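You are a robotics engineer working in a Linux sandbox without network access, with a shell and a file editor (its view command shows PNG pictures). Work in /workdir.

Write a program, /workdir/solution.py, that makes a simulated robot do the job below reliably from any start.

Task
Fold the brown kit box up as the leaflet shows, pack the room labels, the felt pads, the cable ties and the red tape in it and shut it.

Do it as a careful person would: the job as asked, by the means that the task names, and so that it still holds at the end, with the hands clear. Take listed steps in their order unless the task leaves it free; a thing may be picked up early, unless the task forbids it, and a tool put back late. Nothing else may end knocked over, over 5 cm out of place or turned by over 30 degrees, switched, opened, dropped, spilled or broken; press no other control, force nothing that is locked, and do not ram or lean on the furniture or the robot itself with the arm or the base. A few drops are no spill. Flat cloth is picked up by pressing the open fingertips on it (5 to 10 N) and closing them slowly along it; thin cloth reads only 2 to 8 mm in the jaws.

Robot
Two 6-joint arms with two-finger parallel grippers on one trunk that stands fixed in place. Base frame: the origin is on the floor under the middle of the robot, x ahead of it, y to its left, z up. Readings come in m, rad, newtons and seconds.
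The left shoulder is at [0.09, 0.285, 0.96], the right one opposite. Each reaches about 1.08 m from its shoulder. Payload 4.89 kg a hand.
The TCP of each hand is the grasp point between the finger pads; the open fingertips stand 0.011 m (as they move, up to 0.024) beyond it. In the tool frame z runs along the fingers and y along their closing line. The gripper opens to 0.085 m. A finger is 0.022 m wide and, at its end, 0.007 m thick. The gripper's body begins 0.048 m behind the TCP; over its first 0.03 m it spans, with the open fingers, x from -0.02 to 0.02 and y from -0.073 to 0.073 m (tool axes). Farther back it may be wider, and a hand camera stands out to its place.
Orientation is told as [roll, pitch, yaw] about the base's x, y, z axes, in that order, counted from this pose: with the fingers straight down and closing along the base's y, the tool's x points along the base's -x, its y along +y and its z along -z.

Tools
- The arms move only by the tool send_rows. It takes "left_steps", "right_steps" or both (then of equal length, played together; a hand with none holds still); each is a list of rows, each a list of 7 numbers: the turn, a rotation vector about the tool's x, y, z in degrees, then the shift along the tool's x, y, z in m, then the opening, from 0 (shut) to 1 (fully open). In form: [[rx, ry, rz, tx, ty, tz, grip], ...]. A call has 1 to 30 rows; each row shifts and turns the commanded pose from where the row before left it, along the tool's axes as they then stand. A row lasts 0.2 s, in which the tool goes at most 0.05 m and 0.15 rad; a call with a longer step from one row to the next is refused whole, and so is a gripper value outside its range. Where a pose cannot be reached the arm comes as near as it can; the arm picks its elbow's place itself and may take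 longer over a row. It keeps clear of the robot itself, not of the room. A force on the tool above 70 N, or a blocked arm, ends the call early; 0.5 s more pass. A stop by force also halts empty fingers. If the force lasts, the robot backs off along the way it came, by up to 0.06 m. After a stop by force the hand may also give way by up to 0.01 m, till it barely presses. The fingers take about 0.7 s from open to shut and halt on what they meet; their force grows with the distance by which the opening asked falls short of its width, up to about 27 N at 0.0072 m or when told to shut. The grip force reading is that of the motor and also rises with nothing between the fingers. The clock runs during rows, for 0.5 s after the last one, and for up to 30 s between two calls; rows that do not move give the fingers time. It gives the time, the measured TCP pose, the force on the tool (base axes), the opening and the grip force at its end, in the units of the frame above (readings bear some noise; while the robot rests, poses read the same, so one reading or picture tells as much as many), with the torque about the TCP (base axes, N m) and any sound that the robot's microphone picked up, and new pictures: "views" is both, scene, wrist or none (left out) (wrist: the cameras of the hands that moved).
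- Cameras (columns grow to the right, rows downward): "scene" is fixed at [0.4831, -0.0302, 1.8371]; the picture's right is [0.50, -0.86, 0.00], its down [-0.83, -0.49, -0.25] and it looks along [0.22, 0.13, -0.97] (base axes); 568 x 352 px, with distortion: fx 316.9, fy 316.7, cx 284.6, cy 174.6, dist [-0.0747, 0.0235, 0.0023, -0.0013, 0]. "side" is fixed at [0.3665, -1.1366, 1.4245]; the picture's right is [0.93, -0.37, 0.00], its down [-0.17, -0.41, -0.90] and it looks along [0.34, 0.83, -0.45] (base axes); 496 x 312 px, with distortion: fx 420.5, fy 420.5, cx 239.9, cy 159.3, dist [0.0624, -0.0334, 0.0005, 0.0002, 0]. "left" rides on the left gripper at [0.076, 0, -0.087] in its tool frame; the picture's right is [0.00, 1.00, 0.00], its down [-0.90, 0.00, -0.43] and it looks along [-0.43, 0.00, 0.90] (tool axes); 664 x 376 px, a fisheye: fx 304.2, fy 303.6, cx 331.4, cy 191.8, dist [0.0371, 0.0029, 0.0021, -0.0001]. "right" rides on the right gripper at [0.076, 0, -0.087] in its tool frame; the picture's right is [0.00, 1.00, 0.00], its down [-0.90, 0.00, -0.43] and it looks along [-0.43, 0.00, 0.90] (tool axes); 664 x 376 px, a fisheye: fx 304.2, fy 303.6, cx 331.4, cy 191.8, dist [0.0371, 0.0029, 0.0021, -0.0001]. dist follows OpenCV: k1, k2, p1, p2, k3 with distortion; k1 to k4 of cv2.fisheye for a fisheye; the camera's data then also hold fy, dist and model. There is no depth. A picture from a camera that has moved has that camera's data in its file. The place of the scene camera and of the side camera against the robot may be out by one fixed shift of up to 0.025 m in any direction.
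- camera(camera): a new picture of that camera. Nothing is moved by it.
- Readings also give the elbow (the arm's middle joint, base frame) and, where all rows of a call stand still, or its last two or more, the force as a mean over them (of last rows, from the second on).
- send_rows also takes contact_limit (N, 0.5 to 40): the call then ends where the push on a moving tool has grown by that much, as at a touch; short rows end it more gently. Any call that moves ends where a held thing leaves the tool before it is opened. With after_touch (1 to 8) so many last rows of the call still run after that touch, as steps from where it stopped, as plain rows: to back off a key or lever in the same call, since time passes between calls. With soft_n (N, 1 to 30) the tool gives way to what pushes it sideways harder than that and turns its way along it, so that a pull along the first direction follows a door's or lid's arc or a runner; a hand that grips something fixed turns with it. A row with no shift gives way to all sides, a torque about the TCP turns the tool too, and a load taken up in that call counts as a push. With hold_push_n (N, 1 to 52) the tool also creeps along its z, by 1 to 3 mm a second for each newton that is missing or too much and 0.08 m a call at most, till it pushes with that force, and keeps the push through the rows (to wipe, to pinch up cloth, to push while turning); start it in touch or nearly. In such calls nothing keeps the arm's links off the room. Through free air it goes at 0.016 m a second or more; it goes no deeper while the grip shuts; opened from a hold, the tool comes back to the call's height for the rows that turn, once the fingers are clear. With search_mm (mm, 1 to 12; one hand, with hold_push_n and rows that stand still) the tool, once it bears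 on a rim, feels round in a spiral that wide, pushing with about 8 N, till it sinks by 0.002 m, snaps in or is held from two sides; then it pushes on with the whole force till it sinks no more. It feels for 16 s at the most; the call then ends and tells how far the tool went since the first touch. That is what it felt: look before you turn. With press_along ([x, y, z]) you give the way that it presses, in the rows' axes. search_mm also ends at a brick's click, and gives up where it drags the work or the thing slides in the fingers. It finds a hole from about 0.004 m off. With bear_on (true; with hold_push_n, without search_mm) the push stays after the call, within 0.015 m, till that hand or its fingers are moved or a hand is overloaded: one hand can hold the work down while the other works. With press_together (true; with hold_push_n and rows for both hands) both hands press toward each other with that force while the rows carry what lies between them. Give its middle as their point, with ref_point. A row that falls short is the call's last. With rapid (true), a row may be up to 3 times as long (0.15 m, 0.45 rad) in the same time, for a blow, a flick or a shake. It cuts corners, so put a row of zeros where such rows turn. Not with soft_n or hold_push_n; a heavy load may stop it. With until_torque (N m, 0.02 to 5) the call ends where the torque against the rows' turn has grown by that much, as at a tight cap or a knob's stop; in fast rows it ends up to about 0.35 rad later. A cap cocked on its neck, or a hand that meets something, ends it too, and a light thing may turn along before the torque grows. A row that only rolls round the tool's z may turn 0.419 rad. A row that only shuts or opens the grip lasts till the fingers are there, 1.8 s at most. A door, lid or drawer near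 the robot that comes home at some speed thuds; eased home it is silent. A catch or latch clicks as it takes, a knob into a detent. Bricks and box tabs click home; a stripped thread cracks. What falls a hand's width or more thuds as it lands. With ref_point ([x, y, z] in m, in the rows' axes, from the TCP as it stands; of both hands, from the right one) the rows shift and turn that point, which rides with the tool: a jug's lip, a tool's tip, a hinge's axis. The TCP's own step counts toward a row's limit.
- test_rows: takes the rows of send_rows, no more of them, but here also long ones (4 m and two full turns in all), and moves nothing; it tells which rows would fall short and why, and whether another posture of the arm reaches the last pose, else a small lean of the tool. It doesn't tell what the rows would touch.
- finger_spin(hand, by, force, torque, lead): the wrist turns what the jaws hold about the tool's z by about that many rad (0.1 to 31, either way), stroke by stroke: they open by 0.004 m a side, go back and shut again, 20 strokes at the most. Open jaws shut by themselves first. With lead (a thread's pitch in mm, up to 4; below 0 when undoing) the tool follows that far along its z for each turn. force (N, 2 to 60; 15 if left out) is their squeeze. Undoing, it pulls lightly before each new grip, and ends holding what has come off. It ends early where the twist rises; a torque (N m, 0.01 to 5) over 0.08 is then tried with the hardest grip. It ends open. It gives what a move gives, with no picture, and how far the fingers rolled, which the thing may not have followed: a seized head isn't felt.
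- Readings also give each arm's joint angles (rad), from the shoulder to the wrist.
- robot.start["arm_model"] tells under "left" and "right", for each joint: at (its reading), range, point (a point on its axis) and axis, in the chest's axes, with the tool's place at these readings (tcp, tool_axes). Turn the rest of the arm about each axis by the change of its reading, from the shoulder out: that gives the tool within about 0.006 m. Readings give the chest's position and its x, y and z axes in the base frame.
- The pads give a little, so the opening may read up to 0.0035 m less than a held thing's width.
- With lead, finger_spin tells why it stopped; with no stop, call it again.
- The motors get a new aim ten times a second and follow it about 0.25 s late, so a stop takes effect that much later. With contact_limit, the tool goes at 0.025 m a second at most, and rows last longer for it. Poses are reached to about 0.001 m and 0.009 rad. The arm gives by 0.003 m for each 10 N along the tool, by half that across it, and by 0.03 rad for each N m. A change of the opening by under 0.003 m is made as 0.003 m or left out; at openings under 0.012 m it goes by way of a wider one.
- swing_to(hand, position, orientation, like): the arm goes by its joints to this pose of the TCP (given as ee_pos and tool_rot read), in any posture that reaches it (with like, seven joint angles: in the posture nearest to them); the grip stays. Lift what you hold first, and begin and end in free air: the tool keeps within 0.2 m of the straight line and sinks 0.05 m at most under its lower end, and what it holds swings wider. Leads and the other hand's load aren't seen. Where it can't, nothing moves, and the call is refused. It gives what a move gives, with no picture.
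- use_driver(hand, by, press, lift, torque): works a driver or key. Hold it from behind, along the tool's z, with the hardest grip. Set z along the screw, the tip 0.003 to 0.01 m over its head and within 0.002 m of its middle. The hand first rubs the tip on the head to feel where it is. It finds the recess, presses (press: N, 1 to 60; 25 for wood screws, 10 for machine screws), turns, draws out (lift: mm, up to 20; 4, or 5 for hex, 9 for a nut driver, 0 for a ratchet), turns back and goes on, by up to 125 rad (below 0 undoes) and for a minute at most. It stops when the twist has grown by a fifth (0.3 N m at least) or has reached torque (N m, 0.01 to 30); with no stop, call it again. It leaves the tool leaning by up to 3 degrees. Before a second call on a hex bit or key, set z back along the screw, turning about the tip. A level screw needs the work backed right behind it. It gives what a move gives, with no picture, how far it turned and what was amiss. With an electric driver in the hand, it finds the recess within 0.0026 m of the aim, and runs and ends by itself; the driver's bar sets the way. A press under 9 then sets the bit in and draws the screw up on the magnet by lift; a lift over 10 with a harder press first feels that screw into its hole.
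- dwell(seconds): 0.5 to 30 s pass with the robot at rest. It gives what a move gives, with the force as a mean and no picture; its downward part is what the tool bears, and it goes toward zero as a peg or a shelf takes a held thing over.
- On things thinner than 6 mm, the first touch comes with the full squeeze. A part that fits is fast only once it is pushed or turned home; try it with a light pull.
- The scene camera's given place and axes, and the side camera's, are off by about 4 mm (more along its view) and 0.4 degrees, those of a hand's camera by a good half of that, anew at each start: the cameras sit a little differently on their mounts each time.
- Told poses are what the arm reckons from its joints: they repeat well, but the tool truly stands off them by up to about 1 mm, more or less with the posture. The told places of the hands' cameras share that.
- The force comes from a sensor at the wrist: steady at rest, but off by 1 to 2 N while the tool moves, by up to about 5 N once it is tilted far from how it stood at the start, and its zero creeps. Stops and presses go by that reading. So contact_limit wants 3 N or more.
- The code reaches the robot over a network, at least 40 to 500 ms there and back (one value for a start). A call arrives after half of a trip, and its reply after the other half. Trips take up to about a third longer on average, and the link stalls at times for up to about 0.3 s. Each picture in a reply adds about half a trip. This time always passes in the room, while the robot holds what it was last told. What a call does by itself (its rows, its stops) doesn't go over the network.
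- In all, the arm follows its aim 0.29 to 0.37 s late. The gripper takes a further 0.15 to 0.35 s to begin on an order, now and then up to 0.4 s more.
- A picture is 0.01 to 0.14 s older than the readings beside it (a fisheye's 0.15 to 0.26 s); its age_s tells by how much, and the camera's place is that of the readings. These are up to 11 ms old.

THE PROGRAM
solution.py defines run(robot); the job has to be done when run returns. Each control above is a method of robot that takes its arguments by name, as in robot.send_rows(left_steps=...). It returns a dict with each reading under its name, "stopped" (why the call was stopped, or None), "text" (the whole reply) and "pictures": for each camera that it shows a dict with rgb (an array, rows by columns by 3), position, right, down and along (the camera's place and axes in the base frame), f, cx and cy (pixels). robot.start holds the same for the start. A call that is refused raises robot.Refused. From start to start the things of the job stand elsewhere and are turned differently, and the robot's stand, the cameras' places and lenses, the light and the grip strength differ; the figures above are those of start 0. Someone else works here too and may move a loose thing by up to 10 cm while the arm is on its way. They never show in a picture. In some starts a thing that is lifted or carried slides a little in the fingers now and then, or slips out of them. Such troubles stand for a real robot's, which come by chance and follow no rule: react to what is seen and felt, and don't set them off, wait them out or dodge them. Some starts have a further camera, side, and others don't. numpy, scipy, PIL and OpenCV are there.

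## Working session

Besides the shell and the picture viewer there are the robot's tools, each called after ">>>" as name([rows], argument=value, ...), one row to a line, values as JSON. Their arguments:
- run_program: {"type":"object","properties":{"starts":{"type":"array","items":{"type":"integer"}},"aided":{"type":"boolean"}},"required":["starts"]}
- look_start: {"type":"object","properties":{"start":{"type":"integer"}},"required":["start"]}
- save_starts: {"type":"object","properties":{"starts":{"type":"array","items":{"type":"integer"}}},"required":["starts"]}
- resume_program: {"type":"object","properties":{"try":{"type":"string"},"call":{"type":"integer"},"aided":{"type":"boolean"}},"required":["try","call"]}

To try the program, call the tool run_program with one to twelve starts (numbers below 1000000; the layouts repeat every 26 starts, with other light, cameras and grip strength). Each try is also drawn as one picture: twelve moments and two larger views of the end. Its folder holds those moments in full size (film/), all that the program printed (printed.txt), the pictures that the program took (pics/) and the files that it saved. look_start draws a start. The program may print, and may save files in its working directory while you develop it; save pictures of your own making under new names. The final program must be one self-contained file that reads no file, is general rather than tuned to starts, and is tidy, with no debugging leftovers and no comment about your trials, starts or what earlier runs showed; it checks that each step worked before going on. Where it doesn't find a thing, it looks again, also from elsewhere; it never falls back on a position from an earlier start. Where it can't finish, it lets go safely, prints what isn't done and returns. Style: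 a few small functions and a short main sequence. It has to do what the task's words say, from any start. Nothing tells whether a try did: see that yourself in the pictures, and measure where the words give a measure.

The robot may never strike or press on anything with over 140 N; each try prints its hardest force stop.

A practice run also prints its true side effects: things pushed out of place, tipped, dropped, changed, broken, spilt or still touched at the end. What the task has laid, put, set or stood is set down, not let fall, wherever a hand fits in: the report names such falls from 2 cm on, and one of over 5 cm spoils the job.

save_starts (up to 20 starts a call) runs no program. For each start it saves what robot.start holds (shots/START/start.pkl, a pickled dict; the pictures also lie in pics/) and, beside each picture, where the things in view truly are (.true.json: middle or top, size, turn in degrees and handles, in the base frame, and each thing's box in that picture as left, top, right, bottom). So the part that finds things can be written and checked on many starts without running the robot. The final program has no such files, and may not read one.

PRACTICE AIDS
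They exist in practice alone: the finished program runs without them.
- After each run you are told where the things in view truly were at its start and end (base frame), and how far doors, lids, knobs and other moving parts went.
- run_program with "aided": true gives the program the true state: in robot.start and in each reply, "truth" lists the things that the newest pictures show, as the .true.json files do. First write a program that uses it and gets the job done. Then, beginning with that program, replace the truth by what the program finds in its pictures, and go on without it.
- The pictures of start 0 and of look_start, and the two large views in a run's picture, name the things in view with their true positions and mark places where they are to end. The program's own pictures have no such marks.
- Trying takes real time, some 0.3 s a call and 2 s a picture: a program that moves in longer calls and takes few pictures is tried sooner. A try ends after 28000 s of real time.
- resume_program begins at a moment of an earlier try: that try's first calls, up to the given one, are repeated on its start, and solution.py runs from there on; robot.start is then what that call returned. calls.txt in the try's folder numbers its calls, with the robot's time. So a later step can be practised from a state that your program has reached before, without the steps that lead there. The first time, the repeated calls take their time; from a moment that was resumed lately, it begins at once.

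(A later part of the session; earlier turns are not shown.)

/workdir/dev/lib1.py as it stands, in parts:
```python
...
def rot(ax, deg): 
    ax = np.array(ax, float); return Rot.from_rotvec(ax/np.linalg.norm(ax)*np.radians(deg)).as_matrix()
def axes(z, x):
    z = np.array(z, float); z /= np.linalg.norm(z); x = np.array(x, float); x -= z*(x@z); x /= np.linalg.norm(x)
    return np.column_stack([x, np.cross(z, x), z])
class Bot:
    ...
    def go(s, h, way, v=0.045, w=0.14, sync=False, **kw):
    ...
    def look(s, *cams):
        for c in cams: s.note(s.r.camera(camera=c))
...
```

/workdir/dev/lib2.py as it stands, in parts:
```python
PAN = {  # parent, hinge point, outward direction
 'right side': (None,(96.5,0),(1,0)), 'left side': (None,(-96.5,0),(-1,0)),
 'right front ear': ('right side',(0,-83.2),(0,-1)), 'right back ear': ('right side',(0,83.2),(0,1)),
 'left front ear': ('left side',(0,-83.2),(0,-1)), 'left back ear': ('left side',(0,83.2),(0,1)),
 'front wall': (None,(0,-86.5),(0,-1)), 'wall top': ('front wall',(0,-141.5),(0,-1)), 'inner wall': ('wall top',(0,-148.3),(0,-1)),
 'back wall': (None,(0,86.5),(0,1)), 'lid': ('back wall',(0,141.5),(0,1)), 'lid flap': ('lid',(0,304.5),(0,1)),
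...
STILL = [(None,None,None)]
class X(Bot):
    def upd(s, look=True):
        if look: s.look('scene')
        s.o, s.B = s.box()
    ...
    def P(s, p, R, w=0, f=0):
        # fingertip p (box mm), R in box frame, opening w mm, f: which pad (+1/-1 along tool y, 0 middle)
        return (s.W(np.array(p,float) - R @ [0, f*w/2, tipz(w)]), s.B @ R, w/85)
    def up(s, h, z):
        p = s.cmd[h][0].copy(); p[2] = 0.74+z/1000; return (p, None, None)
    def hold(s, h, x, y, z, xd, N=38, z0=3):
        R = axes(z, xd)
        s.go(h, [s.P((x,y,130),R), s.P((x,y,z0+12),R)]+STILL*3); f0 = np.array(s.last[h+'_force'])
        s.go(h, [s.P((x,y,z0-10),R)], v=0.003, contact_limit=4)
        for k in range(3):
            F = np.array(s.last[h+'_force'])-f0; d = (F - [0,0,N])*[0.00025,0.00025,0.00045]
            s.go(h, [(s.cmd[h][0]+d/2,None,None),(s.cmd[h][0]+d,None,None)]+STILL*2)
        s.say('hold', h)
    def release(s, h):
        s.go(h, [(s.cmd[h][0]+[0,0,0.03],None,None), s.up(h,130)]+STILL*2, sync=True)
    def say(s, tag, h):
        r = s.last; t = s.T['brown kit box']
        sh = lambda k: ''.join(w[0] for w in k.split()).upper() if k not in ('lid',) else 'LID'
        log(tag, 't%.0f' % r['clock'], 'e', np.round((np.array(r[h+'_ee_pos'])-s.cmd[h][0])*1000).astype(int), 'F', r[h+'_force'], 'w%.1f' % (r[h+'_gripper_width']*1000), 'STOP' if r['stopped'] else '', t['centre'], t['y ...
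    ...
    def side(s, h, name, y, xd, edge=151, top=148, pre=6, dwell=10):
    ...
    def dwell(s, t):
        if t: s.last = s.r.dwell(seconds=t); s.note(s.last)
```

>>> resume_program(try="026_start14", call=93, aided=true)

```text
start 14: the program ran to its end; ended at 282 s after 18 calls; force stops 0; side effects: sundries box is still touched; picture: runs/028_start14/film.png
truly, at the start (base frame, m): brown kit box middle [0.792, -0.118, 0.741], turned 177.0 degrees; room labels middle [0.895, 0.31, 0.753], turned -87.0 degrees; brown kit box inside top [0.791, -0.12, 0.743], turned 177.0 degrees; felt pads middle [0.828, 0.255, 0.754], turned -95.0 degrees; cable ties middle [0.7, 0.295, 0.753], turned -88.0 degrees; red tape middle [0.767, 0.32, 0.753], turned -90.0 degrees; brown kit box right back ear middle [0.662, -0.224, 0.741], turned to 0.0 degrees (shut 90.0, open 0.0); brown kit box right side middle [0.668, -0.112, 0.741], turned to 0.0 degrees (shut 90.0, open 0.0); brown kit box right lid wing middle [0.666, -0.339, 0.741], turned to 0.0 degrees (shut 90.0, open 0.0); brown kit box right front ear middle [0.674, 0.001, 0.741], turned to -0.0 degrees (shut 90.0, open 0.0); goods tray middle [0.8, 0.285, 0.746], turned -90.0 degrees
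truly, at the end (base frame, m): brown kit box middle [0.734, -0.05, 0.741], turned 179.0 degrees; room labels middle [0.895, 0.31, 0.753], turned -87.0 degrees; brown kit box inside top [0.734, -0.051, 0.743], turned 179.0 degrees; felt pads middle [0.828, 0.255, 0.754], turned -95.0 degrees; cable ties middle [0.7, 0.295, 0.753], turned -88.0 degrees; red tape middle [0.767, 0.32, 0.753], turned -90.0 degrees; brown kit box back wall middle [0.733, -0.164, 0.742], turned to 0.0 degrees (shut 90.0, open 0.0); brown kit box right back ear middle [0.663, -0.134, 0.772], turned to 86.1 degrees (shut 90.0, open 0.0); brown kit box left back ear middle [0.804, -0.137, 0.773], turned to 84.9 degrees (shut 90.0, open 0.0); brown kit box inner wall middle [0.736, 0.046, 0.802], turned to 71.5 degrees (shut 90.0, open 0.0); brown kit box right side middle [0.635, -0.048, 0.769], turned to 84.0 degrees (shut 90.0, open 0.0); brown kit box left side middle [0.834, -0.051, 0.769], turned to 82.5 degrees (shut 90.0, open 0.0); brown kit box wall top middle [0.736, 0.071, 0.789], turned to 33.9 degrees (shut 90.0, open 0.0); brown kit box right front ear middle [0.665, 0.035, 0.772], turned to 88.1 degrees (shut 90.0, open 0.0); brown kit box front wall middle [0.736, 0.054, 0.763], turned to 52.3 degrees (shut 90.0, open 0.0); brown kit box left front ear middle [0.807, 0.034, 0.773], turned to 87.1 degrees (shut 90.0, open 0.0)
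truly, parts that move: brown kit box right back ear turns from 90 (shut) to 0 (open) degrees: 0 at the start, 0 to 86.5 on the way, 86.1 at the end; brown kit box right side turns from 90 (shut) to 0 (open) degrees: 0 at the start, 0 to 88.1 on the way, 84 at the end; brown kit box right lid wing turns from 90 (shut) to 0 (open) degrees: 0 at the start, 0 to 0 on the way, 0 at the end; brown kit box right front ear turns from 90 (shut) to 0 (open) degrees: -0 at the start, -0 to 90 on the way, 88.1 at the end; brown kit box wall top turns from 90 (shut) to 0 (open) degrees: 57.4 at the start, 33.9 to 65 on the way, 33.9 at the end; brown kit box inner wall turns from 90 (shut) to 0 (open) degrees: 121.9 at the start, 71.5 to 121.9 on the way, 71.5 at the end; brown kit box front wall turns from 90 (shut) to 0 (open) degrees: 90.5 at the start, 52.3 to 90.5 on the way, 52.3 at the end; brown kit box back wall turns from 90 (shut) to 0 (open) degrees: 0.2 at the start, -0.1 to 0.2 on the way, 0 at the end
```

```bash
cd /workdir; dev/lg 260
```

```text
runs/028_start14
start t255 e [0 0 0] F [0.6, 3.6, 2.1] w9.1  [0.732, -0.059, 0.741] 180.0 0 WT=58 IW=122 FW=90 RFE=90 RBE=86 LBE=85 RS=88 LS=88 
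loose t257 e [ 0 -1 -1] F [-0.3, 1.2, 1.7] w13.3  [0.732, -0.059, 0.741] 180.0 0 WT=49 IW=122 FW=90 RFE=90 RS=88 LS=88 
lean t259 e [ 0 -1  2] F [-2.0, 0.7, 6.5] w12.9  [0.733, -0.059, 0.741] 179.0 0 WT=52 IW=121 FW=90 RFE=90 RS=88 LS=88 
down 24 t261 e [ 0 -1  1] F [-0.9, 0.5, 6.9] w12.9  [0.733, -0.059, 0.741] 179.0 0 WT=53 IW=121 FW=90 RFE=90 RS=88 LS=88 
down 22 t262 e [ 0 -1  0] F [-1.1, 0.2, 6.6] w12.3  [0.733, -0.059, 0.741] 179.0 0 WT=54 IW=121 FW=90 RFE=90 RS=88 LS=88 
down 19 t264 e [0 0 0] F [-1.0, -0.1, 6.1] w12.3  [0.733, -0.059, 0.741] 179.0 0 WT=55 IW=120 FW=90 RFE=90 RS=88 LS=88 
!! stopped in row 3 (left hand): the held thing left the tool; the comman 
down 16 t267 e [0 0 1] F [-2.0, -2.4, 4.5] w11.9  [0.733, -0.059, 0.741] 179.0 0 WT=55 IW=120 FW=90 RFE=90 RS=88 LS=88 
down 14 t268 e [0 0 2] F [-1.6, -1.3, 5.4] w11.9  [0.733, -0.059, 0.741] 179.0 0 WT=56 IW=120 FW=90 RFE=90 RS=88 LS=88 
down 12 t270 e [0 0 2] F [-1.3, -1.2, 5.1] w11.9  [0.733, -0.059, 0.741] 179.0 0 WT=56 IW=120 FW=90 RFE=90 RS=88 LS=88 
down 9 t271 e [0 0 4] F [-2.3, -0.8, 10.2] w11.9  [0.733, -0.059, 0.741] 179.0 0 WT=56 IW=120 FW=90 RFE=90 RS=88 LS=88 
down 6 t273 e [0 0 6] F [-2.4, -0.4, 14.9] w11.9  [0.733, -0.059, 0.741] 179.0 0 WT=57 IW=119 FW=90 RFE=90 RS=88 LS=88 
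down 4 t274 e [0 0 8] F [-2.3, -0.1, 19.1] w11.5  [0.733, -0.059, 0.741] 179.0 0 WT=58 IW=118 FW=90 RFE=90 RS=88 LS=88 
down 2 t276 e [ 0  0 10] F [-2.2, 0.0, 22.3] w11.5  [0.733, -0.059, 0.742] 179.0 0 WT=65 IW=112 FW=90 RFE=90 RS=88 LS=88 
open t279 e [-1  0  0] F [-1.3, -1.7, 1.3] w30.4  [0.733, -0.051, 0.742] 179.0 0 WT=47 IW=104 FW=88 RFE=89 RS=88 LS=88 
free t282 e [-1  0  1] F [-0.1, 0.8, -0.5] w29.7  [0.734, -0.05, 0.741] 179.0 0 WT=34 IW=72 FW=52 RFE=88 RS=84 LS=82 
111 281.7 s send_rows
```

```bash
cd /workdir; ls runs/028_start14/pics; python3 -c "
from PIL import Image
import glob
f=glob.glob('runs/028_start14/pics/*side.png')[-1]
im=Image.open(f); print(im.size); im.resize((im.width*2,im.height*2),Image.LANCZOS).save('view/a.png')"
```

```text
127_scene.json
127_scene.png
128_left.json
128_left.png
143_side.json
143_side.png
145_left.json
145_left.png
145_scene.json
145_scene.png
(496, 312)
```

View /workdir/view/a.png

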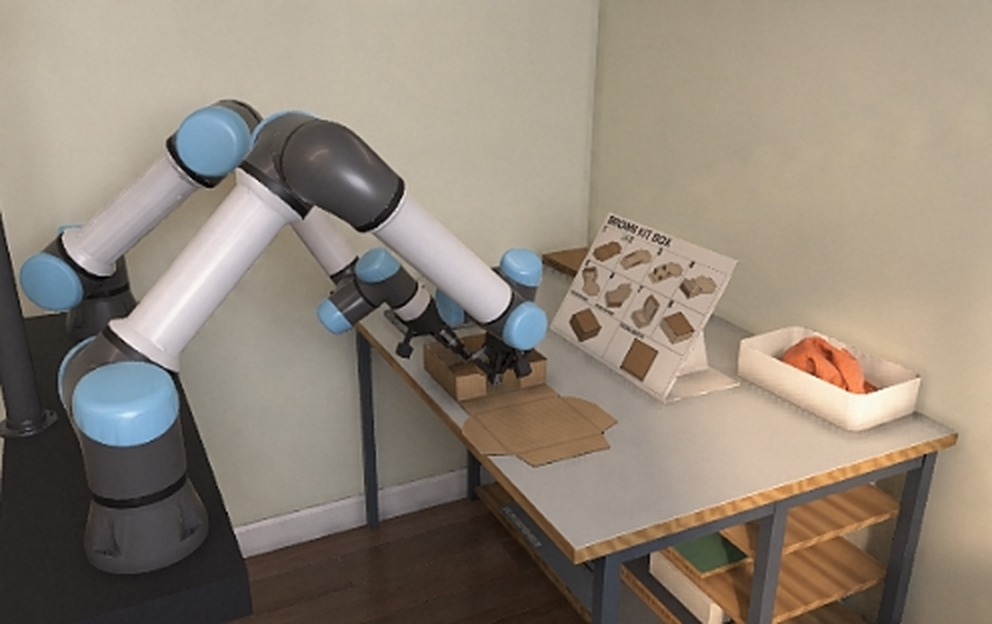

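```bash
cd /workdir; cat > dev/e10.py <<'E'
def run(robot):
    b = X(robot); b.grip['left']=0; b.upd(); b.look('left'); b.say('start','left')
    b.hide=('right back ear','left back ear')
    def pt(z, al, w=12, y=-82):
        R = rot([0,1,0], al) @ axes([0,0,-1], [1,0,0]); return b.P((-10,y,z), R, w)
    b.go('left', [pt(26,0)]+STILL*4); b.say('loose', 'left')
    b.go('left', [pt(27,20), pt(30,48)]+STILL*2); b.say('lean', 'left')
    for z in np.arange(22,-12,-2.5):
        b.go('left', [pt(z,48)]+STILL*3); b.say('down %.0f' % z, 'left')
        if b.last['left_force'][2] > 50: break
    b.look('left')
    b.go('left', [pt(30,48), pt(30,48,30)]+STILL*4); b.say('open', 'left')
    b.go('left', [pt(30,0,30), b.up('left',160)], views='both'); b.say('free', 'left')
E
cat dev/lib1.py dev/lib2.py dev/e10.py > solution.py
```

```text
(no output)
```

>>> resume_program(try="026_start14", call=93, aided=true)

```text
start 14: the program ran to its end; ended at 285 s after 20 calls; force stops 0; side effects: sundries box is still touched; sundries box right back ear is still touched; picture: runs/029_start14/film.png
truly, at the start (base frame, m): brown kit box middle [0.792, -0.118, 0.741], turned 177.0 degrees; room labels middle [0.895, 0.31, 0.753], turned -87.0 degrees; brown kit box inside top [0.791, -0.12, 0.743], turned 177.0 degrees; felt pads middle [0.828, 0.255, 0.754], turned -95.0 degrees; cable ties middle [0.7, 0.295, 0.753], turned -88.0 degrees; red tape middle [0.767, 0.32, 0.753], turned -90.0 degrees; brown kit box right back ear middle [0.662, -0.224, 0.741], turned to 0.0 degrees (shut 90.0, open 0.0); brown kit box right side middle [0.668, -0.112, 0.741], turned to 0.0 degrees (shut 90.0, open 0.0); brown kit box right lid wing middle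 [0.666, -0.339, 0.741], turned to 0.0 degrees (shut 90.0, open 0.0); brown kit box right front ear middle [0.674, 0.001, 0.741], turned to -0.0 degrees (shut 90.0, open 0.0); goods tray middle [0.8, 0.285, 0.746], turned -90.0 degrees
truly, at the end (base frame, m): brown kit box middle [0.741, -0.049, 0.741], turned 178.0 degrees; room labels middle [0.895, 0.31, 0.753], turned -87.0 degrees; brown kit box inside top [0.741, -0.05, 0.743], turned 178.0 degrees; felt pads middle [0.828, 0.255, 0.754], turned -95.0 degrees; cable ties middle [0.7, 0.295, 0.753], turned -88.0 degrees; red tape middle [0.767, 0.32, 0.753], turned -90.0 degrees; brown kit box back wall middle [0.737, -0.163, 0.741], turned to 0.0 degrees (shut 90.0, open 0.0); brown kit box right back ear middle [0.669, -0.132, 0.771], turned to 84.2 degrees (shut 90.0, open 0.0); brown kit box left back ear middle [0.809, -0.137, 0.773], turned to 85.0 degrees (shut 90.0, open 0.0); brown kit box inner wall middle [0.744, 0.046, 0.8], turned to 71.5 degrees (shut 90.0, open 0.0); brown kit box right side middle [0.642, -0.045, 0.769], turned to 86.1 degrees (shut 90.0, open 0.0); brown kit box wall top middle [0.745, 0.072, 0.789], turned to 37.9 degrees (shut 90.0, open 0.0); brown kit box left side middle [0.841, -0.052, 0.769], turned to 82.5 degrees (shut 90.0, open 0.0); brown kit box right front ear middle [0.675, 0.038, 0.771], turned to 87.6 degrees (shut 90.0, open 0.0); brown kit box front wall middle [0.744, 0.055, 0.763], turned to 52.3 degrees (shut 90.0, open 0.0); brown kit box left front ear middle [0.815, 0.034, 0.773], turned to 87.4 degrees (shut 90.0, open 0.0)
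truly, parts that move: brown kit box right back ear turns from 90 (shut) to 0 (open) degrees: 0 at the start, 0 to 86.5 on the way, 84.2 at the end; brown kit box right side turns from 90 (shut) to 0 (open) degrees: 0 at the start, 0 to 88.3 on the way, 86.1 at the end; brown kit box right lid wing turns from 90 (shut) to 0 (open) degrees: 0 at the start, 0 to 0 on the way, 0 at the end; brown kit box right front ear turns from 90 (shut) to 0 (open) degrees: -0 at the start, -0 to 90 on the way, 87.6 at the end; brown kit box wall top turns from 90 (shut) to 0 (open) degrees: 57.4 at the start, 37.9 to 69.3 on the way, 37.9 at the end; brown kit box inner wall turns from 90 (shut) to 0 (open) degrees: 121.9 at the start, 71.5 to 121.9 on the way, 71.5 at the end; brown kit box front wall turns from 90 (shut) to 0 (open) degrees: 90.5 at the start, 52.3 to 90.5 on the way, 52.3 at the end; brown kit box back wall turns from 90 (shut) to 0 (open) degrees: 0.2 at the start, -0.1 to 0.2 on the way, 0 at the end
```

```bash
cd /workdir; dev/lg 260
```

```text
runs/029_start14
start t255 e [0 0 0] F [0.6, 3.6, 2.1] w9.1  [0.732, -0.059, 0.741] 180.0 0 WT=58 IW=122 FW=90 RFE=90 RBE=86 LBE=85 RS=88 LS=88 
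loose t258 e [ 0 -1 -1] F [-0.6, 0.2, -0.8] w13.6  [0.738, -0.059, 0.741] 179.0 0 WT=50 IW=122 FW=90 RFE=90 RS=88 LS=88 
lean t260 e [-1 -1  1] F [-3.3, 0.0, 5.3] w12.9  [0.739, -0.059, 0.741] 178.0 0 WT=52 IW=121 FW=90 RFE=90 RS=88 LS=88 
!! stopped in row 3 (left hand): the held thing left the tool; the comman 
down 22 t263 e [0 0 2] F [-2.4, -1.4, 5.3] w12.3  [0.739, -0.06, 0.741] 178.0 0 WT=54 IW=121 FW=90 RFE=90 RS=88 LS=88 
down 20 t265 e [1 0 3] F [-2.3, -1.0, 6.9] w12.3  [0.739, -0.059, 0.741] 178.0 0 WT=55 IW=120 FW=90 RFE=90 RS=88 LS=88 
down 17 t266 e [1 0 5] F [-2.4, -0.5, 11.7] w12.3  [0.739, -0.059, 0.741] 178.0 0 WT=55 IW=120 FW=90 RFE=90 RS=88 LS=88 
down 14 t268 e [0 0 7] F [-2.7, -0.3, 16.0] w11.9  [0.739, -0.059, 0.741] 178.0 0 WT=56 IW=120 FW=90 RFE=90 RS=88 LS=88 
down 12 t269 e [0 0 9] F [-2.5, -0.4, 20.2] w11.9  [0.739, -0.059, 0.741] 178.0 0 WT=57 IW=119 FW=90 RFE=90 RS=88 LS=88 
down 10 t271 e [ 0 -1 10] F [-2.7, -0.2, 23.9] w12.3  [0.739, -0.059, 0.741] 178.0 0 WT=60 IW=116 FW=90 RFE=90 RS=88 LS=88 
down 7 t272 e [ 0 -1 12] F [-2.4, -0.3, 28.2] w12.3  [0.739, -0.059, 0.742] 178.0 0 WT=63 IW=113 FW=90 RFE=90 RS=88 LS=88 
down 4 t274 e [ 0 -1 15] F [-2.4, 0.0, 32.1] w12.9  [0.739, -0.06, 0.742] 178.0 0 WT=66 IW=110 FW=90 RFE=90 RS=88 LS=88 
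down 2 t275 e [ 0 -1 17] F [-2.4, 0.4, 36.2] w12.9  [0.739, -0.06, 0.742] 178.0 0 WT=69 IW=107 FW=90 RFE=90 RS=88 LS=88 
down -0 t277 e [ 0 -1 19] F [-2.5, 1.0, 40.7] w12.9  [0.739, -0.06, 0.742] 178.0 0 WT=69 IW=107 FW=90 RFE=90 RS=88 LS=88 
down -3 t278 e [ 0 -1 21] F [-2.5, 1.1, 44.9] w12.9  [0.739, -0.06, 0.742] 178.0 0 WT=69 IW=107 FW=90 RFE=90 RS=88 LS=88 
down -6 t280 e [ 0 -1 23] F [-2.1, 1.4, 51.3] w12.9  [0.739, -0.06, 0.742] 178.0 0 WT=69 IW=107 FW=90 RFE=90 RS=88 LS=88 
open t283 e [ 0 -1  0] F [-2.3, -0.4, 1.4] w30.8  [0.741, -0.053, 0.742] 178.0 0 WT=52 IW=101 FW=88 RFE=90 RS=88 LS=88 
free t285 e [ 1  0 -1] F [-0.1, 0.5, -1.0] w30.4  [0.741, -0.049, 0.741] 178.0 0 WT=38 IW=72 FW=52 RFE=88 RS=86 LS=82 
113 285.1 s send_rows
```

```bash
cd /workdir; cat > dev/e10.py <<'E'
def run(robot):
    b = X(robot); b.grip['left']=0; b.upd(); b.look('left'); b.say('start','left')
    b.hide=('right back ear','left back ear')
    def pt(z, al, w=12, y=-82.5):
        R = rot([0,1,0], al) @ axes([0,0,-1], [1,0,0]); return b.P((-10,y,z), R, w)
    b.go('left', [(None,None,14/85)]+STILL*4); b.say('loose', 'left')
    b.go('left', [pt(27,20,14), pt(30,46,14), pt(16,46,14)]+STILL*2); b.say('lean', 'left')
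    b.go('left', [pt(16,46,9.3)]+STILL*4); b.say('snug', 'left')
    for z in np.arange(10,-20,-2.5):
        b.go('left', [pt(z,46,9.3)]+STILL*3); b.say('down %.0f' % z, 'left')
        if b.last['left_force'][2] > 58: break
    b.dwell(8); b.say('dwell', 'left')
    b.go('left', [pt(30,46,9.3), pt(30,46,30)]+STILL*4); b.say('open', 'left')
    b.go('left', [pt(30,0,30), b.up('left',160)], views='both'); b.say('free', 'left')
E
cat dev/lib1.py dev/lib2.py dev/e10.py > solution.py
```

```text
(no output)
```

>>> resume_program(try="026_start14", call=93, aided=true)

```text
start 14: the program ran to its end; ended at 299 s after 21 calls; force stops 0; side effects: sundries box is still touched; picture: runs/030_start14/film.png
truly, at the start (base frame, m): brown kit box middle [0.792, -0.118, 0.741], turned 177.0 degrees; room labels middle [0.895, 0.31, 0.753], turned -87.0 degrees; brown kit box inside top [0.791, -0.12, 0.743], turned 177.0 degrees; felt pads middle [0.828, 0.255, 0.754], turned -95.0 degrees; cable ties middle [0.7, 0.295, 0.753], turned -88.0 degrees; red tape middle [0.767, 0.32, 0.753], turned -90.0 degrees; brown kit box right back ear middle [0.662, -0.224, 0.741], turned to 0.0 degrees (shut 90.0, open 0.0); brown kit box right side middle [0.668, -0.112, 0.741], turned to 0.0 degrees (shut 90.0, open 0.0); brown kit box right lid wing middle [0.666, -0.339, 0.741], turned to 0.0 degrees (shut 90.0, open 0.0); brown kit box right front ear middle [0.674, 0.001, 0.741], turned to -0.0 degrees (shut 90.0, open 0.0); goods tray middle [0.8, 0.285, 0.746], turned -90.0 degrees
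truly, at the end (base frame, m): brown kit box middle [0.737, -0.059, 0.741], turned 178.0 degrees; room labels middle [0.895, 0.31, 0.753], turned -87.0 degrees; brown kit box inside top [0.737, -0.06, 0.743], turned 178.0 degrees; felt pads middle [0.828, 0.255, 0.754], turned -95.0 degrees; cable ties middle [0.7, 0.295, 0.753], turned -88.0 degrees; red tape middle [0.767, 0.32, 0.753], turned -90.0 degrees; brown kit box back wall middle [0.733, -0.173, 0.742], turned to 0.0 degrees (shut 90.0, open 0.0); brown kit box right back ear middle [0.667, -0.141, 0.769], turned to 86.4 degrees (shut 90.0, open 0.0); brown kit box left back ear middle [0.802, -0.147, 0.769], turned to 85.2 degrees (shut 90.0, open 0.0); brown kit box wall top middle [0.74, 0.025, 0.797], turned to 90.4 degrees (shut 90.0, open 0.0); brown kit box right side middle [0.641, -0.055, 0.769], turned to 89.5 degrees (shut 90.0, open 0.0); brown kit box left side middle [0.834, -0.062, 0.769], turned to 89.5 degrees (shut 90.0, open 0.0); brown kit box inner wall middle [0.74, 0.021, 0.769], turned to 88.9 degrees (shut 90.0, open 0.0); brown kit box front wall middle [0.741, 0.028, 0.769], turned to 89.5 degrees (shut 90.0, open 0.0); brown kit box lid middle [0.729, -0.282, 0.742], turned to -0.0 degrees (shut 90.0, open 0.0); brown kit box right lid wing middle [0.616, -0.281, 0.742], turned to 0.3 degrees (shut 90.0, open 0.0)
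truly, parts that move: brown kit box right back ear turns from 90 (shut) to 0 (open) degrees: 0 at the start, 0 to 86.5 on the way, 86.4 at the end; brown kit box right side turns from 90 (shut) to 0 (open) degrees: 0 at the start, 0 to 89.5 on the way, 89.5 at the end; brown kit box right lid wing turns from 90 (shut) to 0 (open) degrees: 0 at the start, 0 to 0.3 on the way, 0.3 at the end; brown kit box right front ear turns from 90 (shut) to 0 (open) degrees: -0 at the start, -0 to 90 on the way, 89.6 at the end; brown kit box wall top turns from 90 (shut) to 0 (open) degrees: 57.4 at the start, 49.8 to 92.3 on the way, 90.4 at the end; brown kit box inner wall turns from 90 (shut) to 0 (open) degrees: 121.9 at the start, 88.2 to 121.9 on the way, 88.9 at the end; brown kit box front wall turns from 90 (shut) to 0 (open) degrees: 90.5 at the start, 89.5 to 90.5 on the way, 89.5 at the end; brown kit box back wall turns from 90 (shut) to 0 (open) degrees: 0.2 at the start, -0.3 to 0.2 on the way, 0 at the end
```

```bash
cd /workdir; dev/lg 260
```

```text
runs/030_start14
start t255 e [0 0 0] F [0.6, 3.6, 2.1] w9.1  [0.732, -0.059, 0.741] 180.0 0 WT=58 IW=122 FW=90 RFE=90 RBE=86 LBE=85 RS=88 LS=88 
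loose t258 e [ 0 -1  1] F [-0.7, -2.5, 0.6] w14.7  [0.732, -0.058, 0.741] -180.0 0 WT=50 IW=119 FW=90 RFE=90 RS=88 LS=88 
lean t261 e [0 0 3] F [-3.4, 1.6, 10.6] w12.9  [0.736, -0.058, 0.741] 178.0 0 WT=55 IW=120 FW=90 RFE=90 RS=88 LS=88 
snug t263 e [0 0 3] F [-2.6, 2.4, 9.6] w11.2  [0.736, -0.059, 0.741] 178.0 0 WT=56 IW=121 FW=90 RFE=90 RS=88 LS=88 
down 10 t265 e [0 0 9] F [-3.4, 2.8, 21.2] w10.9  [0.736, -0.059, 0.741] 178.0 0 WT=58 IW=120 FW=90 RFE=90 RS=88 LS=88 
!! stopped in row 4 (left hand): the held thing left the tool; the comman 
!! stopped in row 1 (left hand): the held thing left the tool; the comman 
down 8 t271 e [ 0 -1  9] F [-2.4, -1.0, 21.9] w10.9  [0.736, -0.06, 0.742] 178.0 0 WT=81 IW=99 FW=90 RFE=90 RS=89 LS=89 ['heard: click, click']
!! stopped in row 4 (left hand): the held thing left the tool; the comman 
down 5 t274 e [ 1 -1 11] F [-1.7, -1.2, 27.3] w10.5  [0.737, -0.06, 0.741] 178.0 0 WT=83 IW=97 FW=90 RFE=90 RS=89 LS=89 
down 2 t275 e [ 1 -1 13] F [-1.6, 1.2, 30.9] w10.9  [0.737, -0.06, 0.741] 178.0 0 WT=84 IW=97 FW=90 RFE=90 RS=89 LS=89 
down 0 t277 e [ 1 -1 15] F [-2.9, -0.4, 36.7] w10.9  [0.737, -0.06, 0.741] 178.0 0 WT=85 IW=96 FW=90 RFE=90 RS=89 LS=89 
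down -2 t278 e [ 1 -1 18] F [-2.7, -0.2, 40.6] w10.9  [0.737, -0.06, 0.742] 178.0 0 WT=86 IW=94 FW=90 RFE=90 RS=89 LS=89 
down -5 t280 e [ 0 -1 20] F [-2.4, -0.1, 45.5] w10.9  [0.737, -0.06, 0.742] 178.0 0 WT=88 IW=92 FW=90 RFE=90 RS=89 LS=89 
down -8 t281 e [ 0 -1 22] F [-2.2, 0.2, 49.3] w10.9  [0.737, -0.06, 0.742] 178.0 0 WT=90 IW=91 FW=90 RFE=90 RS=89 LS=89 
down -10 t283 e [ 0 -1 24] F [-2.0, 0.5, 53.4] w10.9  [0.737, -0.06, 0.742] 178.0 0 WT=90 IW=90 FW=90 RFE=90 RS=89 LS=89 
down -12 t284 e [ 0 -1 27] F [-1.8, 1.0, 59.2] w10.9  [0.737, -0.06, 0.742] 178.0 0 WT=91 IW=90 FW=90 RFE=90 RS=89 LS=89 
dwell t293 e [ 0 -1 26] F [-1.8, 0.7, 58.8] w10.9  [0.737, -0.06, 0.742] 178.0 0 WT=92 IW=88 FW=90 RFE=90 RS=90 LS=90 
open t296 e [0 0 0] F [-1.3, -1.1, 1.5] w30.1  [0.737, -0.059, 0.741] 178.0 0 WT=90 IW=89 FW=90 RFE=90 RS=90 LS=90 
free t299 e [-1  0  1] F [-1.2, -0.3, -1.2] w30.1  [0.737, -0.059, 0.741] 178.0 0 WT=90 IW=89 FW=90 RFE=90 RS=90 LS=90 
114 298.9 s send_rows
```

```bash
cd /workdir; cat > dev/e11.py <<'E'
def flap(s, h, name, y, xd, edge, top, pre=6, dwell=10, w2=35):
    par, p, u = PAN[name]; u = np.array([*u,0.]); p = np.array([*p,1.5]); t = np.cross([0,0,1],u)
    p = p + y*np.abs(t); L = edge - abs(p@u)
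    R = axes(-0.05*u-[0,0,1], xd); f = np.sign(R[:,1]@u)
    Z = np.array([0,0,1.])
    pt = lambda r, z, w=85: s.P(p+u*r+Z*(z-1.5), R, w, f)
    arc = lambda a, r, n=0, dz=0, w=85: pt(r*np.cos(np.radians(a))+n*np.sin(np.radians(a)), 1.5+dz+r*np.sin(np.radians(a))-n*np.cos(np.radians(a)), w)
    s.go(h, [pt(L+8,110), pt(L+8,12)])
    for k in range(3):
        s.go(h, [pt(L+7,4), pt(L+6,-3)]+[pt(r,-3) for r in np.linspace(L+3,L-pre,3)]+STILL*2); s.say('edge', h)
        s.go(h, [pt(L-pre,10)]+STILL*3); s.say('lift', h)
        if (s.B@u)@s.last[h+'_force'] > 2.5: break
        s.go(h, [pt(L+8,12)], views='scene'); s.upd(0)
    else: raise SystemError('no lift')
    s.go(h, [arc(a,L-pre,0,-2) for a in range(18,61,6)]); s.say('60', h)
    s.go(h, [arc(a,L-9.5,1.5,0,w) for a, w in zip(np.linspace(70,top,14), np.interp(np.linspace(70,top,14),[80,130],[85,w2]))]+STILL*2); s.dwell(dwell); s.say('over', h)
    s.go(h, [arc(a,L-9.5,1.5,0,w2) for a in np.linspace(top,80,7)]+[pt(15,50,w2), pt(15,110,w2)], views='both'); s.say('free', h)
def run(robot):
    b = X(robot); b.upd()
    b.hide=('right back ear','left back ear','right front ear','left front ear','front wall','wall top','inner wall','right side','left side')
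    b.release('right'); b.go('right', [b.P((0,330,150), axes([0,0,-1],[0,1,0]))], views='both'); b.upd(0)
    b.hold('left', 0, 175, [0,0.55,-1], [0,-1,0]); b.upd()
    flap(b, 'right', 'left lid wing', 266, [0,1,0], 140, 160); b.upd(0)
    flap(b, 'right', 'right lid wing', 266, [0,1,0], 140, 160); b.upd(0)
    flap(b, 'right', 'lid flap', 0, [1,0,0], 349, 175); b.upd(0)
    b.release('left'); b.look('side')
E
cat dev/lib1.py dev/lib2.py dev/e11.py > solution.py
```

```text
(no output)
```

>>> resume_program(try="030_start14", call=114, aided=true)

```text
start 14: the program ran to its end; ended at 398 s after 32 calls; force stops 0; side effects: none; picture: runs/031_start14/film.png
truly, at the start (base frame, m): brown kit box middle [0.792, -0.118, 0.741], turned 177.0 degrees; room labels middle [0.895, 0.31, 0.753], turned -87.0 degrees; brown kit box inside top [0.791, -0.12, 0.743], turned 177.0 degrees; felt pads middle [0.828, 0.255, 0.754], turned -95.0 degrees; cable ties middle [0.7, 0.295, 0.753], turned -88.0 degrees; red tape middle [0.767, 0.32, 0.753], turned -90.0 degrees; brown kit box right back ear middle [0.662, -0.224, 0.741], turned to 0.0 degrees (shut 90.0, open 0.0); brown kit box right side middle [0.668, -0.112, 0.741], turned to 0.0 degrees (shut 90.0, open 0.0); brown kit box right lid wing middle [0.666, -0.339, 0.741], turned to 0.0 degrees (shut 90.0, open 0.0); brown kit box right front ear middle [0.674, 0.001, 0.741], turned to -0.0 degrees (shut 90.0, open 0.0); goods tray middle [0.8, 0.285, 0.746], turned -90.0 degrees
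truly, at the end (base frame, m): brown kit box middle [0.736, -0.057, 0.742], turned 178.0 degrees; room labels middle [0.895, 0.31, 0.753], turned -87.0 degrees; brown kit box inside top [0.736, -0.059, 0.743], turned 178.0 degrees; felt pads middle [0.828, 0.255, 0.754], turned -95.0 degrees; cable ties middle [0.7, 0.295, 0.753], turned -88.0 degrees; red tape middle [0.767, 0.32, 0.753], turned -90.0 degrees; brown kit box lid flap middle [0.726, -0.357, 0.764], turned to 101.7 degrees (shut 90.0, open 0.0); brown kit box back wall middle [0.732, -0.171, 0.742], turned to -0.0 degrees (shut 90.0, open 0.0); brown kit box lid middle [0.729, -0.28, 0.741], turned to 0.0 degrees (shut 90.0, open 0.0); brown kit box right back ear middle [0.666, -0.14, 0.769], turned to 86.3 degrees (shut 90.0, open 0.0); brown kit box left back ear middle [0.801, -0.145, 0.769], turned to 85.2 degrees (shut 90.0, open 0.0); brown kit box right lid wing middle [0.638, -0.281, 0.763], turned to 93.1 degrees (shut 90.0, open 0.0); brown kit box left lid wing middle [0.819, -0.287, 0.763], turned to 92.9 degrees (shut 90.0, open 0.0); brown kit box right side middle [0.639, -0.054, 0.769], turned to 89.4 degrees (shut 90.0, open 0.0); brown kit box left side middle [0.833, -0.06, 0.769], turned to 89.4 degrees (shut 90.0, open 0.0); brown kit box wall top middle [0.739, 0.026, 0.797], turned to 90.2 degrees (shut 90.0, open 0.0)
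truly, parts that move: brown kit box right back ear turns from 90 (shut) to 0 (open) degrees: 0 at the start, 0 to 86.5 on the way, 86.3 at the end; brown kit box right side turns from 90 (shut) to 0 (open) degrees: 0 at the start, 0 to 89.5 on the way, 89.4 at the end; brown kit box right lid wing turns from 90 (shut) to 0 (open) degrees: 0 at the start, 0 to 155.9 on the way, 93.1 at the end; brown kit box right front ear turns from 90 (shut) to 0 (open) degrees: -0 at the start, -0 to 90 on the way, 89.6 at the end; brown kit box wall top turns from 90 (shut) to 0 (open) degrees: 57.4 at the start, 49.8 to 92.3 on the way, 90.2 at the end; brown kit box inner wall turns from 90 (shut) to 0 (open) degrees: 121.9 at the start, 88.2 to 121.9 on the way, 89.1 at the end; brown kit box front wall turns from 90 (shut) to 0 (open) degrees: 90.5 at the start, 89.5 to 90.5 on the way, 89.5 at the end; brown kit box back wall turns from 90 (shut) to 0 (open) degrees: 0.2 at the start, -0.3 to 0.2 on the way, -0 at the end
```

```bash
cd /workdir; dev/lg 260
```

```text
runs/031_start14
hold t315 e [ 2 -1 22] F [-1.3, 0.1, 35.2] w0.0  [0.738, -0.059, 0.741] 178.0 0  
edge t320 e [ 3 -1  3] F [8.5, 0.1, 3.0] w85.8  [0.738, -0.059, 0.742] 178.0 0  
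lift t321 e [ 2 -1 -1] F [8.7, 0.3, -2.6] w85.8  [0.738, -0.059, 0.742] 178.0 0 LLW=12 
60 t324 e [ 3 -1  3] F [7.7, -0.4, 2.7] w85.8  [0.738, -0.059, 0.742] 178.0 0 LLW=55 
over t338 e [0 0 1] F [1.3, -0.4, 3.8] w35.3  [0.738, -0.059, 0.742] 178.0 0 LLW=156 
free t341 e [ 0 -1  0] F [1.2, -0.4, 0.3] w35.3  [0.738, -0.059, 0.742] 178.0 0 LLW=93 
edge t346 e [-4  0  1] F [-13.2, -0.3, 4.7] w86.1  [0.738, -0.059, 0.742] 178.0 0 LLW=93 
lift t347 e [-3  0 -1] F [-8.4, -1.8, -2.6] w85.8  [0.738, -0.059, 0.742] 178.0 0 RLW=14 LLW=93 
60 t350 e [-3  0  2] F [-7.5, -2.3, 6.3] w85.8  [0.737, -0.059, 0.742] 178.0 0 RLW=59 LLW=93 
over t365 e [1 0 2] F [0.6, 0.9, 3.4] w35.3  [0.737, -0.058, 0.742] 178.0 0 RLW=156 LLW=93 
free t368 e [ 0 -1  1] F [1.1, 0.7, -0.3] w35.3  [0.737, -0.058, 0.742] 178.0 0 RLW=93 LLW=93 
edge t374 e [ 1 -7  2] F [0.3, -17.7, 2.5] w85.8  [0.737, -0.058, 0.742] 178.0 0 RLW=93 LLW=93 
lift t375 e [ 0 -5  1] F [1.8, -12.8, 0.0] w85.8  [0.737, -0.058, 0.742] 178.0 0 RLW=93 LF=14 LLW=93 
60 t378 e [ 0 -4  6] F [-1.7, -10.8, 9.8] w85.8  [0.737, -0.058, 0.742] 178.0 0 RLW=93 LF=58 LLW=93 
over t393 e [0 0 3] F [1.4, 1.4, 2.9] w35.3  [0.737, -0.058, 0.742] 178.0 0 RLW=93 LF=170 LLW=93 
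free t395 e [0 0 2] F [1.1, -0.7, -0.3] w35.3  [0.737, -0.058, 0.742] 178.0 0 RLW=93 LF=102 LLW=93 
146 397.6 s camera
```

```bash
cd /workdir; cat > dev/e12.py <<'E'
def cs(a): return np.array([0, np.cos(np.radians(a)), np.sin(np.radians(a))])
def run(robot):
    b = X(robot); b.upd()
    b.hide=('right back ear','left back ear','right front ear','left front ear','front wall','wall top','inner wall','right side','left side')
    b.go('left', [b.up('left',150)])
    b.hold('left', 0, -20, [0,0.42,-1], [0,-1,0], N=20); b.upd()
    V = axes([0,0,-1],[1,0,0]); H = np.array([0,86.5,1.5])
    def carry(a, w=0):
        t = a*0.4; R = rot([1,0,0], t) @ V
        return b.P(H+218*cs(a)+17*cs(90+t), R, w)
    b.go('right', [b.P((0,300,110),V,50), b.P((0,300,19),V,50)]+STILL*2+[b.P((0,303,19),V,0)]+STILL*5); b.say('pinch','right')
    for a in (20,40,55):
        b.go('right', [carry(x) for x in np.linspace(a-15,a,4)]+STILL*2); b.say('carry','right')
    b.dwell(5)
    b.go('right', [carry(x) for x in (45,35,30)]+[carry(30,60)]+STILL*3+[b.up('right',230)]); b.say('free','right')
    b.go('left', [(b.cmd['left'][0]+[0,0,0.03],None,None), b.up('left',110)], sync=True)
    S = axes([0,0.3,-1],[0,-1,0])
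    b.go('left', [b.P((0,-110,100),S,70), b.P((0,-110,30),S,70), b.P((0,-100,25),S,70)]+STILL*2, views='both'); b.say('stop','left')
E
cat dev/lib1.py dev/lib2.py dev/e12.py > solution.py
```

```text
(no output)
```

>>> resume_program(try="031_start14", call=146, aided=true)

```text
start 14: the program ran to its end; ended at 430 s after 16 calls; force stops 0; side effects: none; picture: runs/032_start14/film.png
truly, at the start (base frame, m): brown kit box middle [0.792, -0.118, 0.741], turned 177.0 degrees; room labels middle [0.895, 0.31, 0.753], turned -87.0 degrees; brown kit box inside top [0.791, -0.12, 0.743], turned 177.0 degrees; felt pads middle [0.828, 0.255, 0.754], turned -95.0 degrees; cable ties middle [0.7, 0.295, 0.753], turned -88.0 degrees; red tape middle [0.767, 0.32, 0.753], turned -90.0 degrees; brown kit box right back ear middle [0.662, -0.224, 0.741], turned to 0.0 degrees (shut 90.0, open 0.0); brown kit box right side middle [0.668, -0.112, 0.741], turned to 0.0 degrees (shut 90.0, open 0.0); brown kit box right lid wing middle [0.666, -0.339, 0.741], turned to 0.0 degrees (shut 90.0, open 0.0); brown kit box right front ear middle [0.674, 0.001, 0.741], turned to -0.0 degrees (shut 90.0, open 0.0); goods tray middle [0.8, 0.285, 0.746], turned -90.0 degrees
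truly, at the end (base frame, m): brown kit box middle [0.735, -0.057, 0.741], turned 178.0 degrees; room labels middle [0.895, 0.31, 0.753], turned -87.0 degrees; brown kit box inside top [0.735, -0.059, 0.743], turned 178.0 degrees; felt pads middle [0.828, 0.255, 0.754], turned -95.0 degrees; cable ties middle [0.7, 0.295, 0.753], turned -88.0 degrees; red tape middle [0.767, 0.32, 0.753], turned -90.0 degrees; brown kit box front wall middle [0.738, 0.03, 0.769], turned to 89.5 degrees (shut 90.0, open 0.0); brown kit box wall top middle [0.738, 0.027, 0.797], turned to 90.1 degrees (shut 90.0, open 0.0); brown kit box inner wall middle [0.738, 0.023, 0.769], turned to 89.1 degrees (shut 90.0, open 0.0); brown kit box right front ear middle [0.67, 0.029, 0.769], turned to 89.6 degrees (shut 90.0, open 0.0); brown kit box left side middle [0.832, -0.06, 0.769], turned to 89.3 degrees (shut 90.0, open 0.0); brown kit box right side middle [0.639, -0.054, 0.769], turned to 89.4 degrees (shut 90.0, open 0.0); brown kit box lid flap middle [0.726, -0.35, 0.827], turned to 80.2 degrees (shut 90.0, open 0.0); brown kit box lid middle [0.729, -0.274, 0.781], turned to -1.0 degrees (shut 90.0, open 0.0); brown kit box right lid wing middle [0.638, -0.269, 0.802], turned to 93.1 degrees (shut 90.0, open 0.0); brown kit box left lid wing middle [0.82, -0.274, 0.802], turned to 92.8 degrees (shut 90.0, open 0.0)
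truly, parts that move: brown kit box right back ear turns from 90 (shut) to 0 (open) degrees: 0 at the start, 0 to 86.5 on the way, 86.5 at the end; brown kit box right side turns from 90 (shut) to 0 (open) degrees: 0 at the start, 0 to 89.5 on the way, 89.4 at the end; brown kit box right lid wing turns from 90 (shut) to 0 (open) degrees: 0 at the start, 0 to 155.9 on the way, 93.1 at the end; brown kit box right front ear turns from 90 (shut) to 0 (open) degrees: -0 at the start, -0 to 89.6 on the way, 89.6 at the end; brown kit box back wall turns from 90 (shut) to 0 (open) degrees: 0 at the start, -0.2 to 17.3 on the way, 17.3 at the end; brown kit box left back ear turns from 90 (shut) to 0 (open) degrees: 85.2 at the start, 85.2 to 86.5 on the way, 85.6 at the end; brown kit box wall top turns from 90 (shut) to 0 (open) degrees: 90.4 at the start, 90.1 to 90.4 on the way, 90.1 at the end; brown kit box left side turns from 90 (shut) to 0 (open) degrees: 89.5 at the start, 89.3 to 89.5 on the way, 89.3 at the end
```

```bash
cd /workdir; dev/lg 260
```

```text
runs/032_start14
hold t408 e [ 1  0 10] F [1.5, -0.9, 17.9] w0.0  [0.736, -0.057, 0.741] 178.0 0 LF=102 RLW=93 LLW=93 
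pinch t412 e [ 0 -1  1] F [1.1, -2.2, -0.1] w2.8  [0.736, -0.057, 0.741] 178.0 0 LF=90 RLW=93 LLW=93 
carry t414 e [-1  1  0] F [0.3, 1.6, -1.9] w2.8  [0.736, -0.057, 0.741] 178.0 0 LF=76 LID=9 RLW=93 LLW=93 
carry t416 e [-1  0  0] F [0.1, 2.8, -3.0] w2.8  [0.736, -0.057, 0.741] 178.0 0 LF=63 LID=10 RLW=93 LLW=93 
carry t417 e [-1  0  0] F [3.3, 1.8, -4.1] w2.8  [0.736, -0.058, 0.741] 178.0 0 LF=55 LID=9 RLW=93 LLW=93 
free t426 e [0 0 1] F [1.2, 0.2, -0.2] w59.8  [0.736, -0.057, 0.741] 178.0 0 LF=80 BW=17 LID=9 RLW=93 LLW=93 
stop t429 e [ 0 -1  0] F [0.0, 0.3, -1.1] w70.3  [0.735, -0.057, 0.741] 178.0 0 LF=80 BW=17 LID=-1 RLW=93 LLW=93 
162 429.3 s send_rows
```

```bash
cd /workdir; ls runs/001_start0/pics runs/002_*/pics runs/003_*/pics | head -60; ls runs | head -8
```

```text
runs/003_start0/pics:
000_left.json
000_left.png
000_right.json
000_right.png
000_scene.json
000_scene.png
000_side.json
000_side.png
002_right.json
002_right.png
002_scene.json
002_scene.png
003_right.json
003_right.png
003_scene.json
003_scene.png
004_right.json
004_right.png
004_scene.json
004_scene.png
005_right.json
005_right.png
005_scene.json
005_scene.png
006_right.json
006_right.png
006_scene.json
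006_scene.png
007_right.json
007_right.png
007_scene.json
007_scene.png
003_start0
004_start0
005_start1
006_start1
006_start12
006_start21
007_start1
008_start1ls: cannot access 'runs/001_start0/pics': No such file or directory
ls: cannot access 'runs/002_*/pics': No such file or directory
```

```bash
cd /workdir; ls runs/003_start0/pics/*right.png runs/004_start0/pics/*.png pics | head -60; cat dev/mont.py; python3 dev/mont.py view/m0.png 4 0.5 $(ls runs/003_start0/pics/*right.png | head -12)
```

```text
runs/003_start0/pics/000_right.png
runs/003_start0/pics/002_right.png
runs/003_start0/pics/003_right.png
runs/003_start0/pics/004_right.png
runs/003_start0/pics/005_right.png
runs/003_start0/pics/006_right.png
runs/003_start0/pics/007_right.png
runs/004_start0/pics/000_left.png
runs/004_start0/pics/000_right.png
runs/004_start0/pics/000_scene.png
runs/004_start0/pics/000_side.png
runs/004_start0/pics/002_right.png
runs/004_start0/pics/003_right.png
runs/004_start0/pics/005_right.png
runs/004_start0/pics/006_right.png
runs/004_start0/pics/007_right.png
runs/004_start0/pics/009_right.png

pics:
import sys,cv2,numpy as np
# usage: mont.py out cols scale [flip] files...
out,cols,sc=sys.argv[1],int(sys.argv[2]),float(sys.argv[3]); fs=sys.argv[4:]
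flip=fs[0]=='flip'
if flip: fs=fs[1:]
a=[]
for f in fs:
    im=cv2.imread(f)
    if flip: im=im[::-1,::-1].copy()
    im=cv2.resize(im,None,fx=sc,fy=sc,interpolation=cv2.INTER_AREA if sc<1 else cv2.INTER_CUBIC)
    cv2.putText(im,f.split('/')[-1][:-4],(4,14),0,0.5,(0,255,255),1)
    a.append(im)
H=max(i.shape[0] for i in a);W=max(i.shape[1] for i in a)
a=[np.pad(i,((0,H-i.shape[0]),(0,W-i.shape[1]),(0,0))) for i in a]
while len(a)%cols: a.append(a[0]*0)
cv2.imwrite(out,np.vstack([np.hstack(a[i:i+cols]) for i in range(0,len(a),cols)]))
```

View /workdir/view/m0.png

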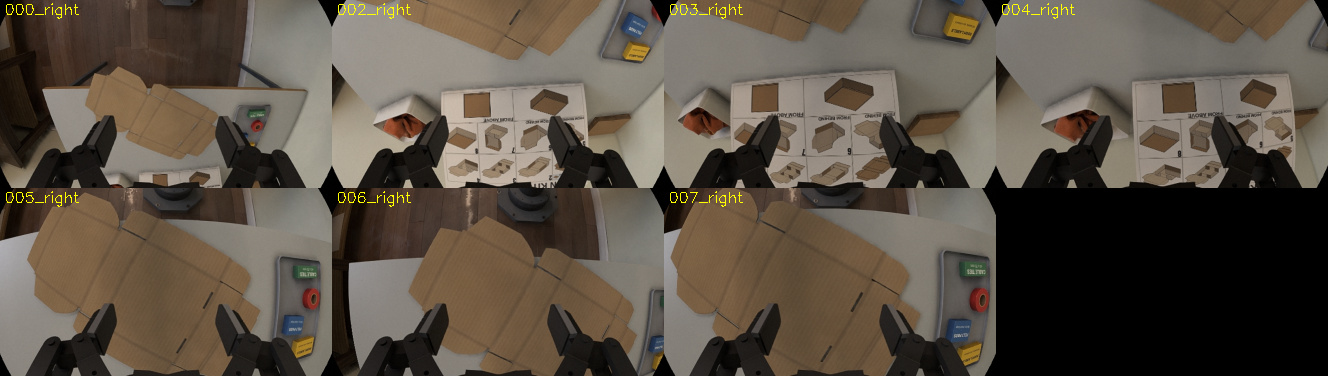

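```bash
cd /workdir; python3 - <<'E'
import cv2,numpy as np
a=cv2.imread('runs/003_start0/pics/002_right.png')[::-1,::-1][0:215,140:450]
b=cv2.imread('runs/003_start0/pics/003_right.png')[::-1,::-1][0:215,180:540]
im=np.hstack([a,b]); cv2.imwrite('view/a.png',cv2.resize(im,None,fx=2,fy=2,interpolation=cv2.INTER_CUBIC))
E
```

```text
(no output)
```

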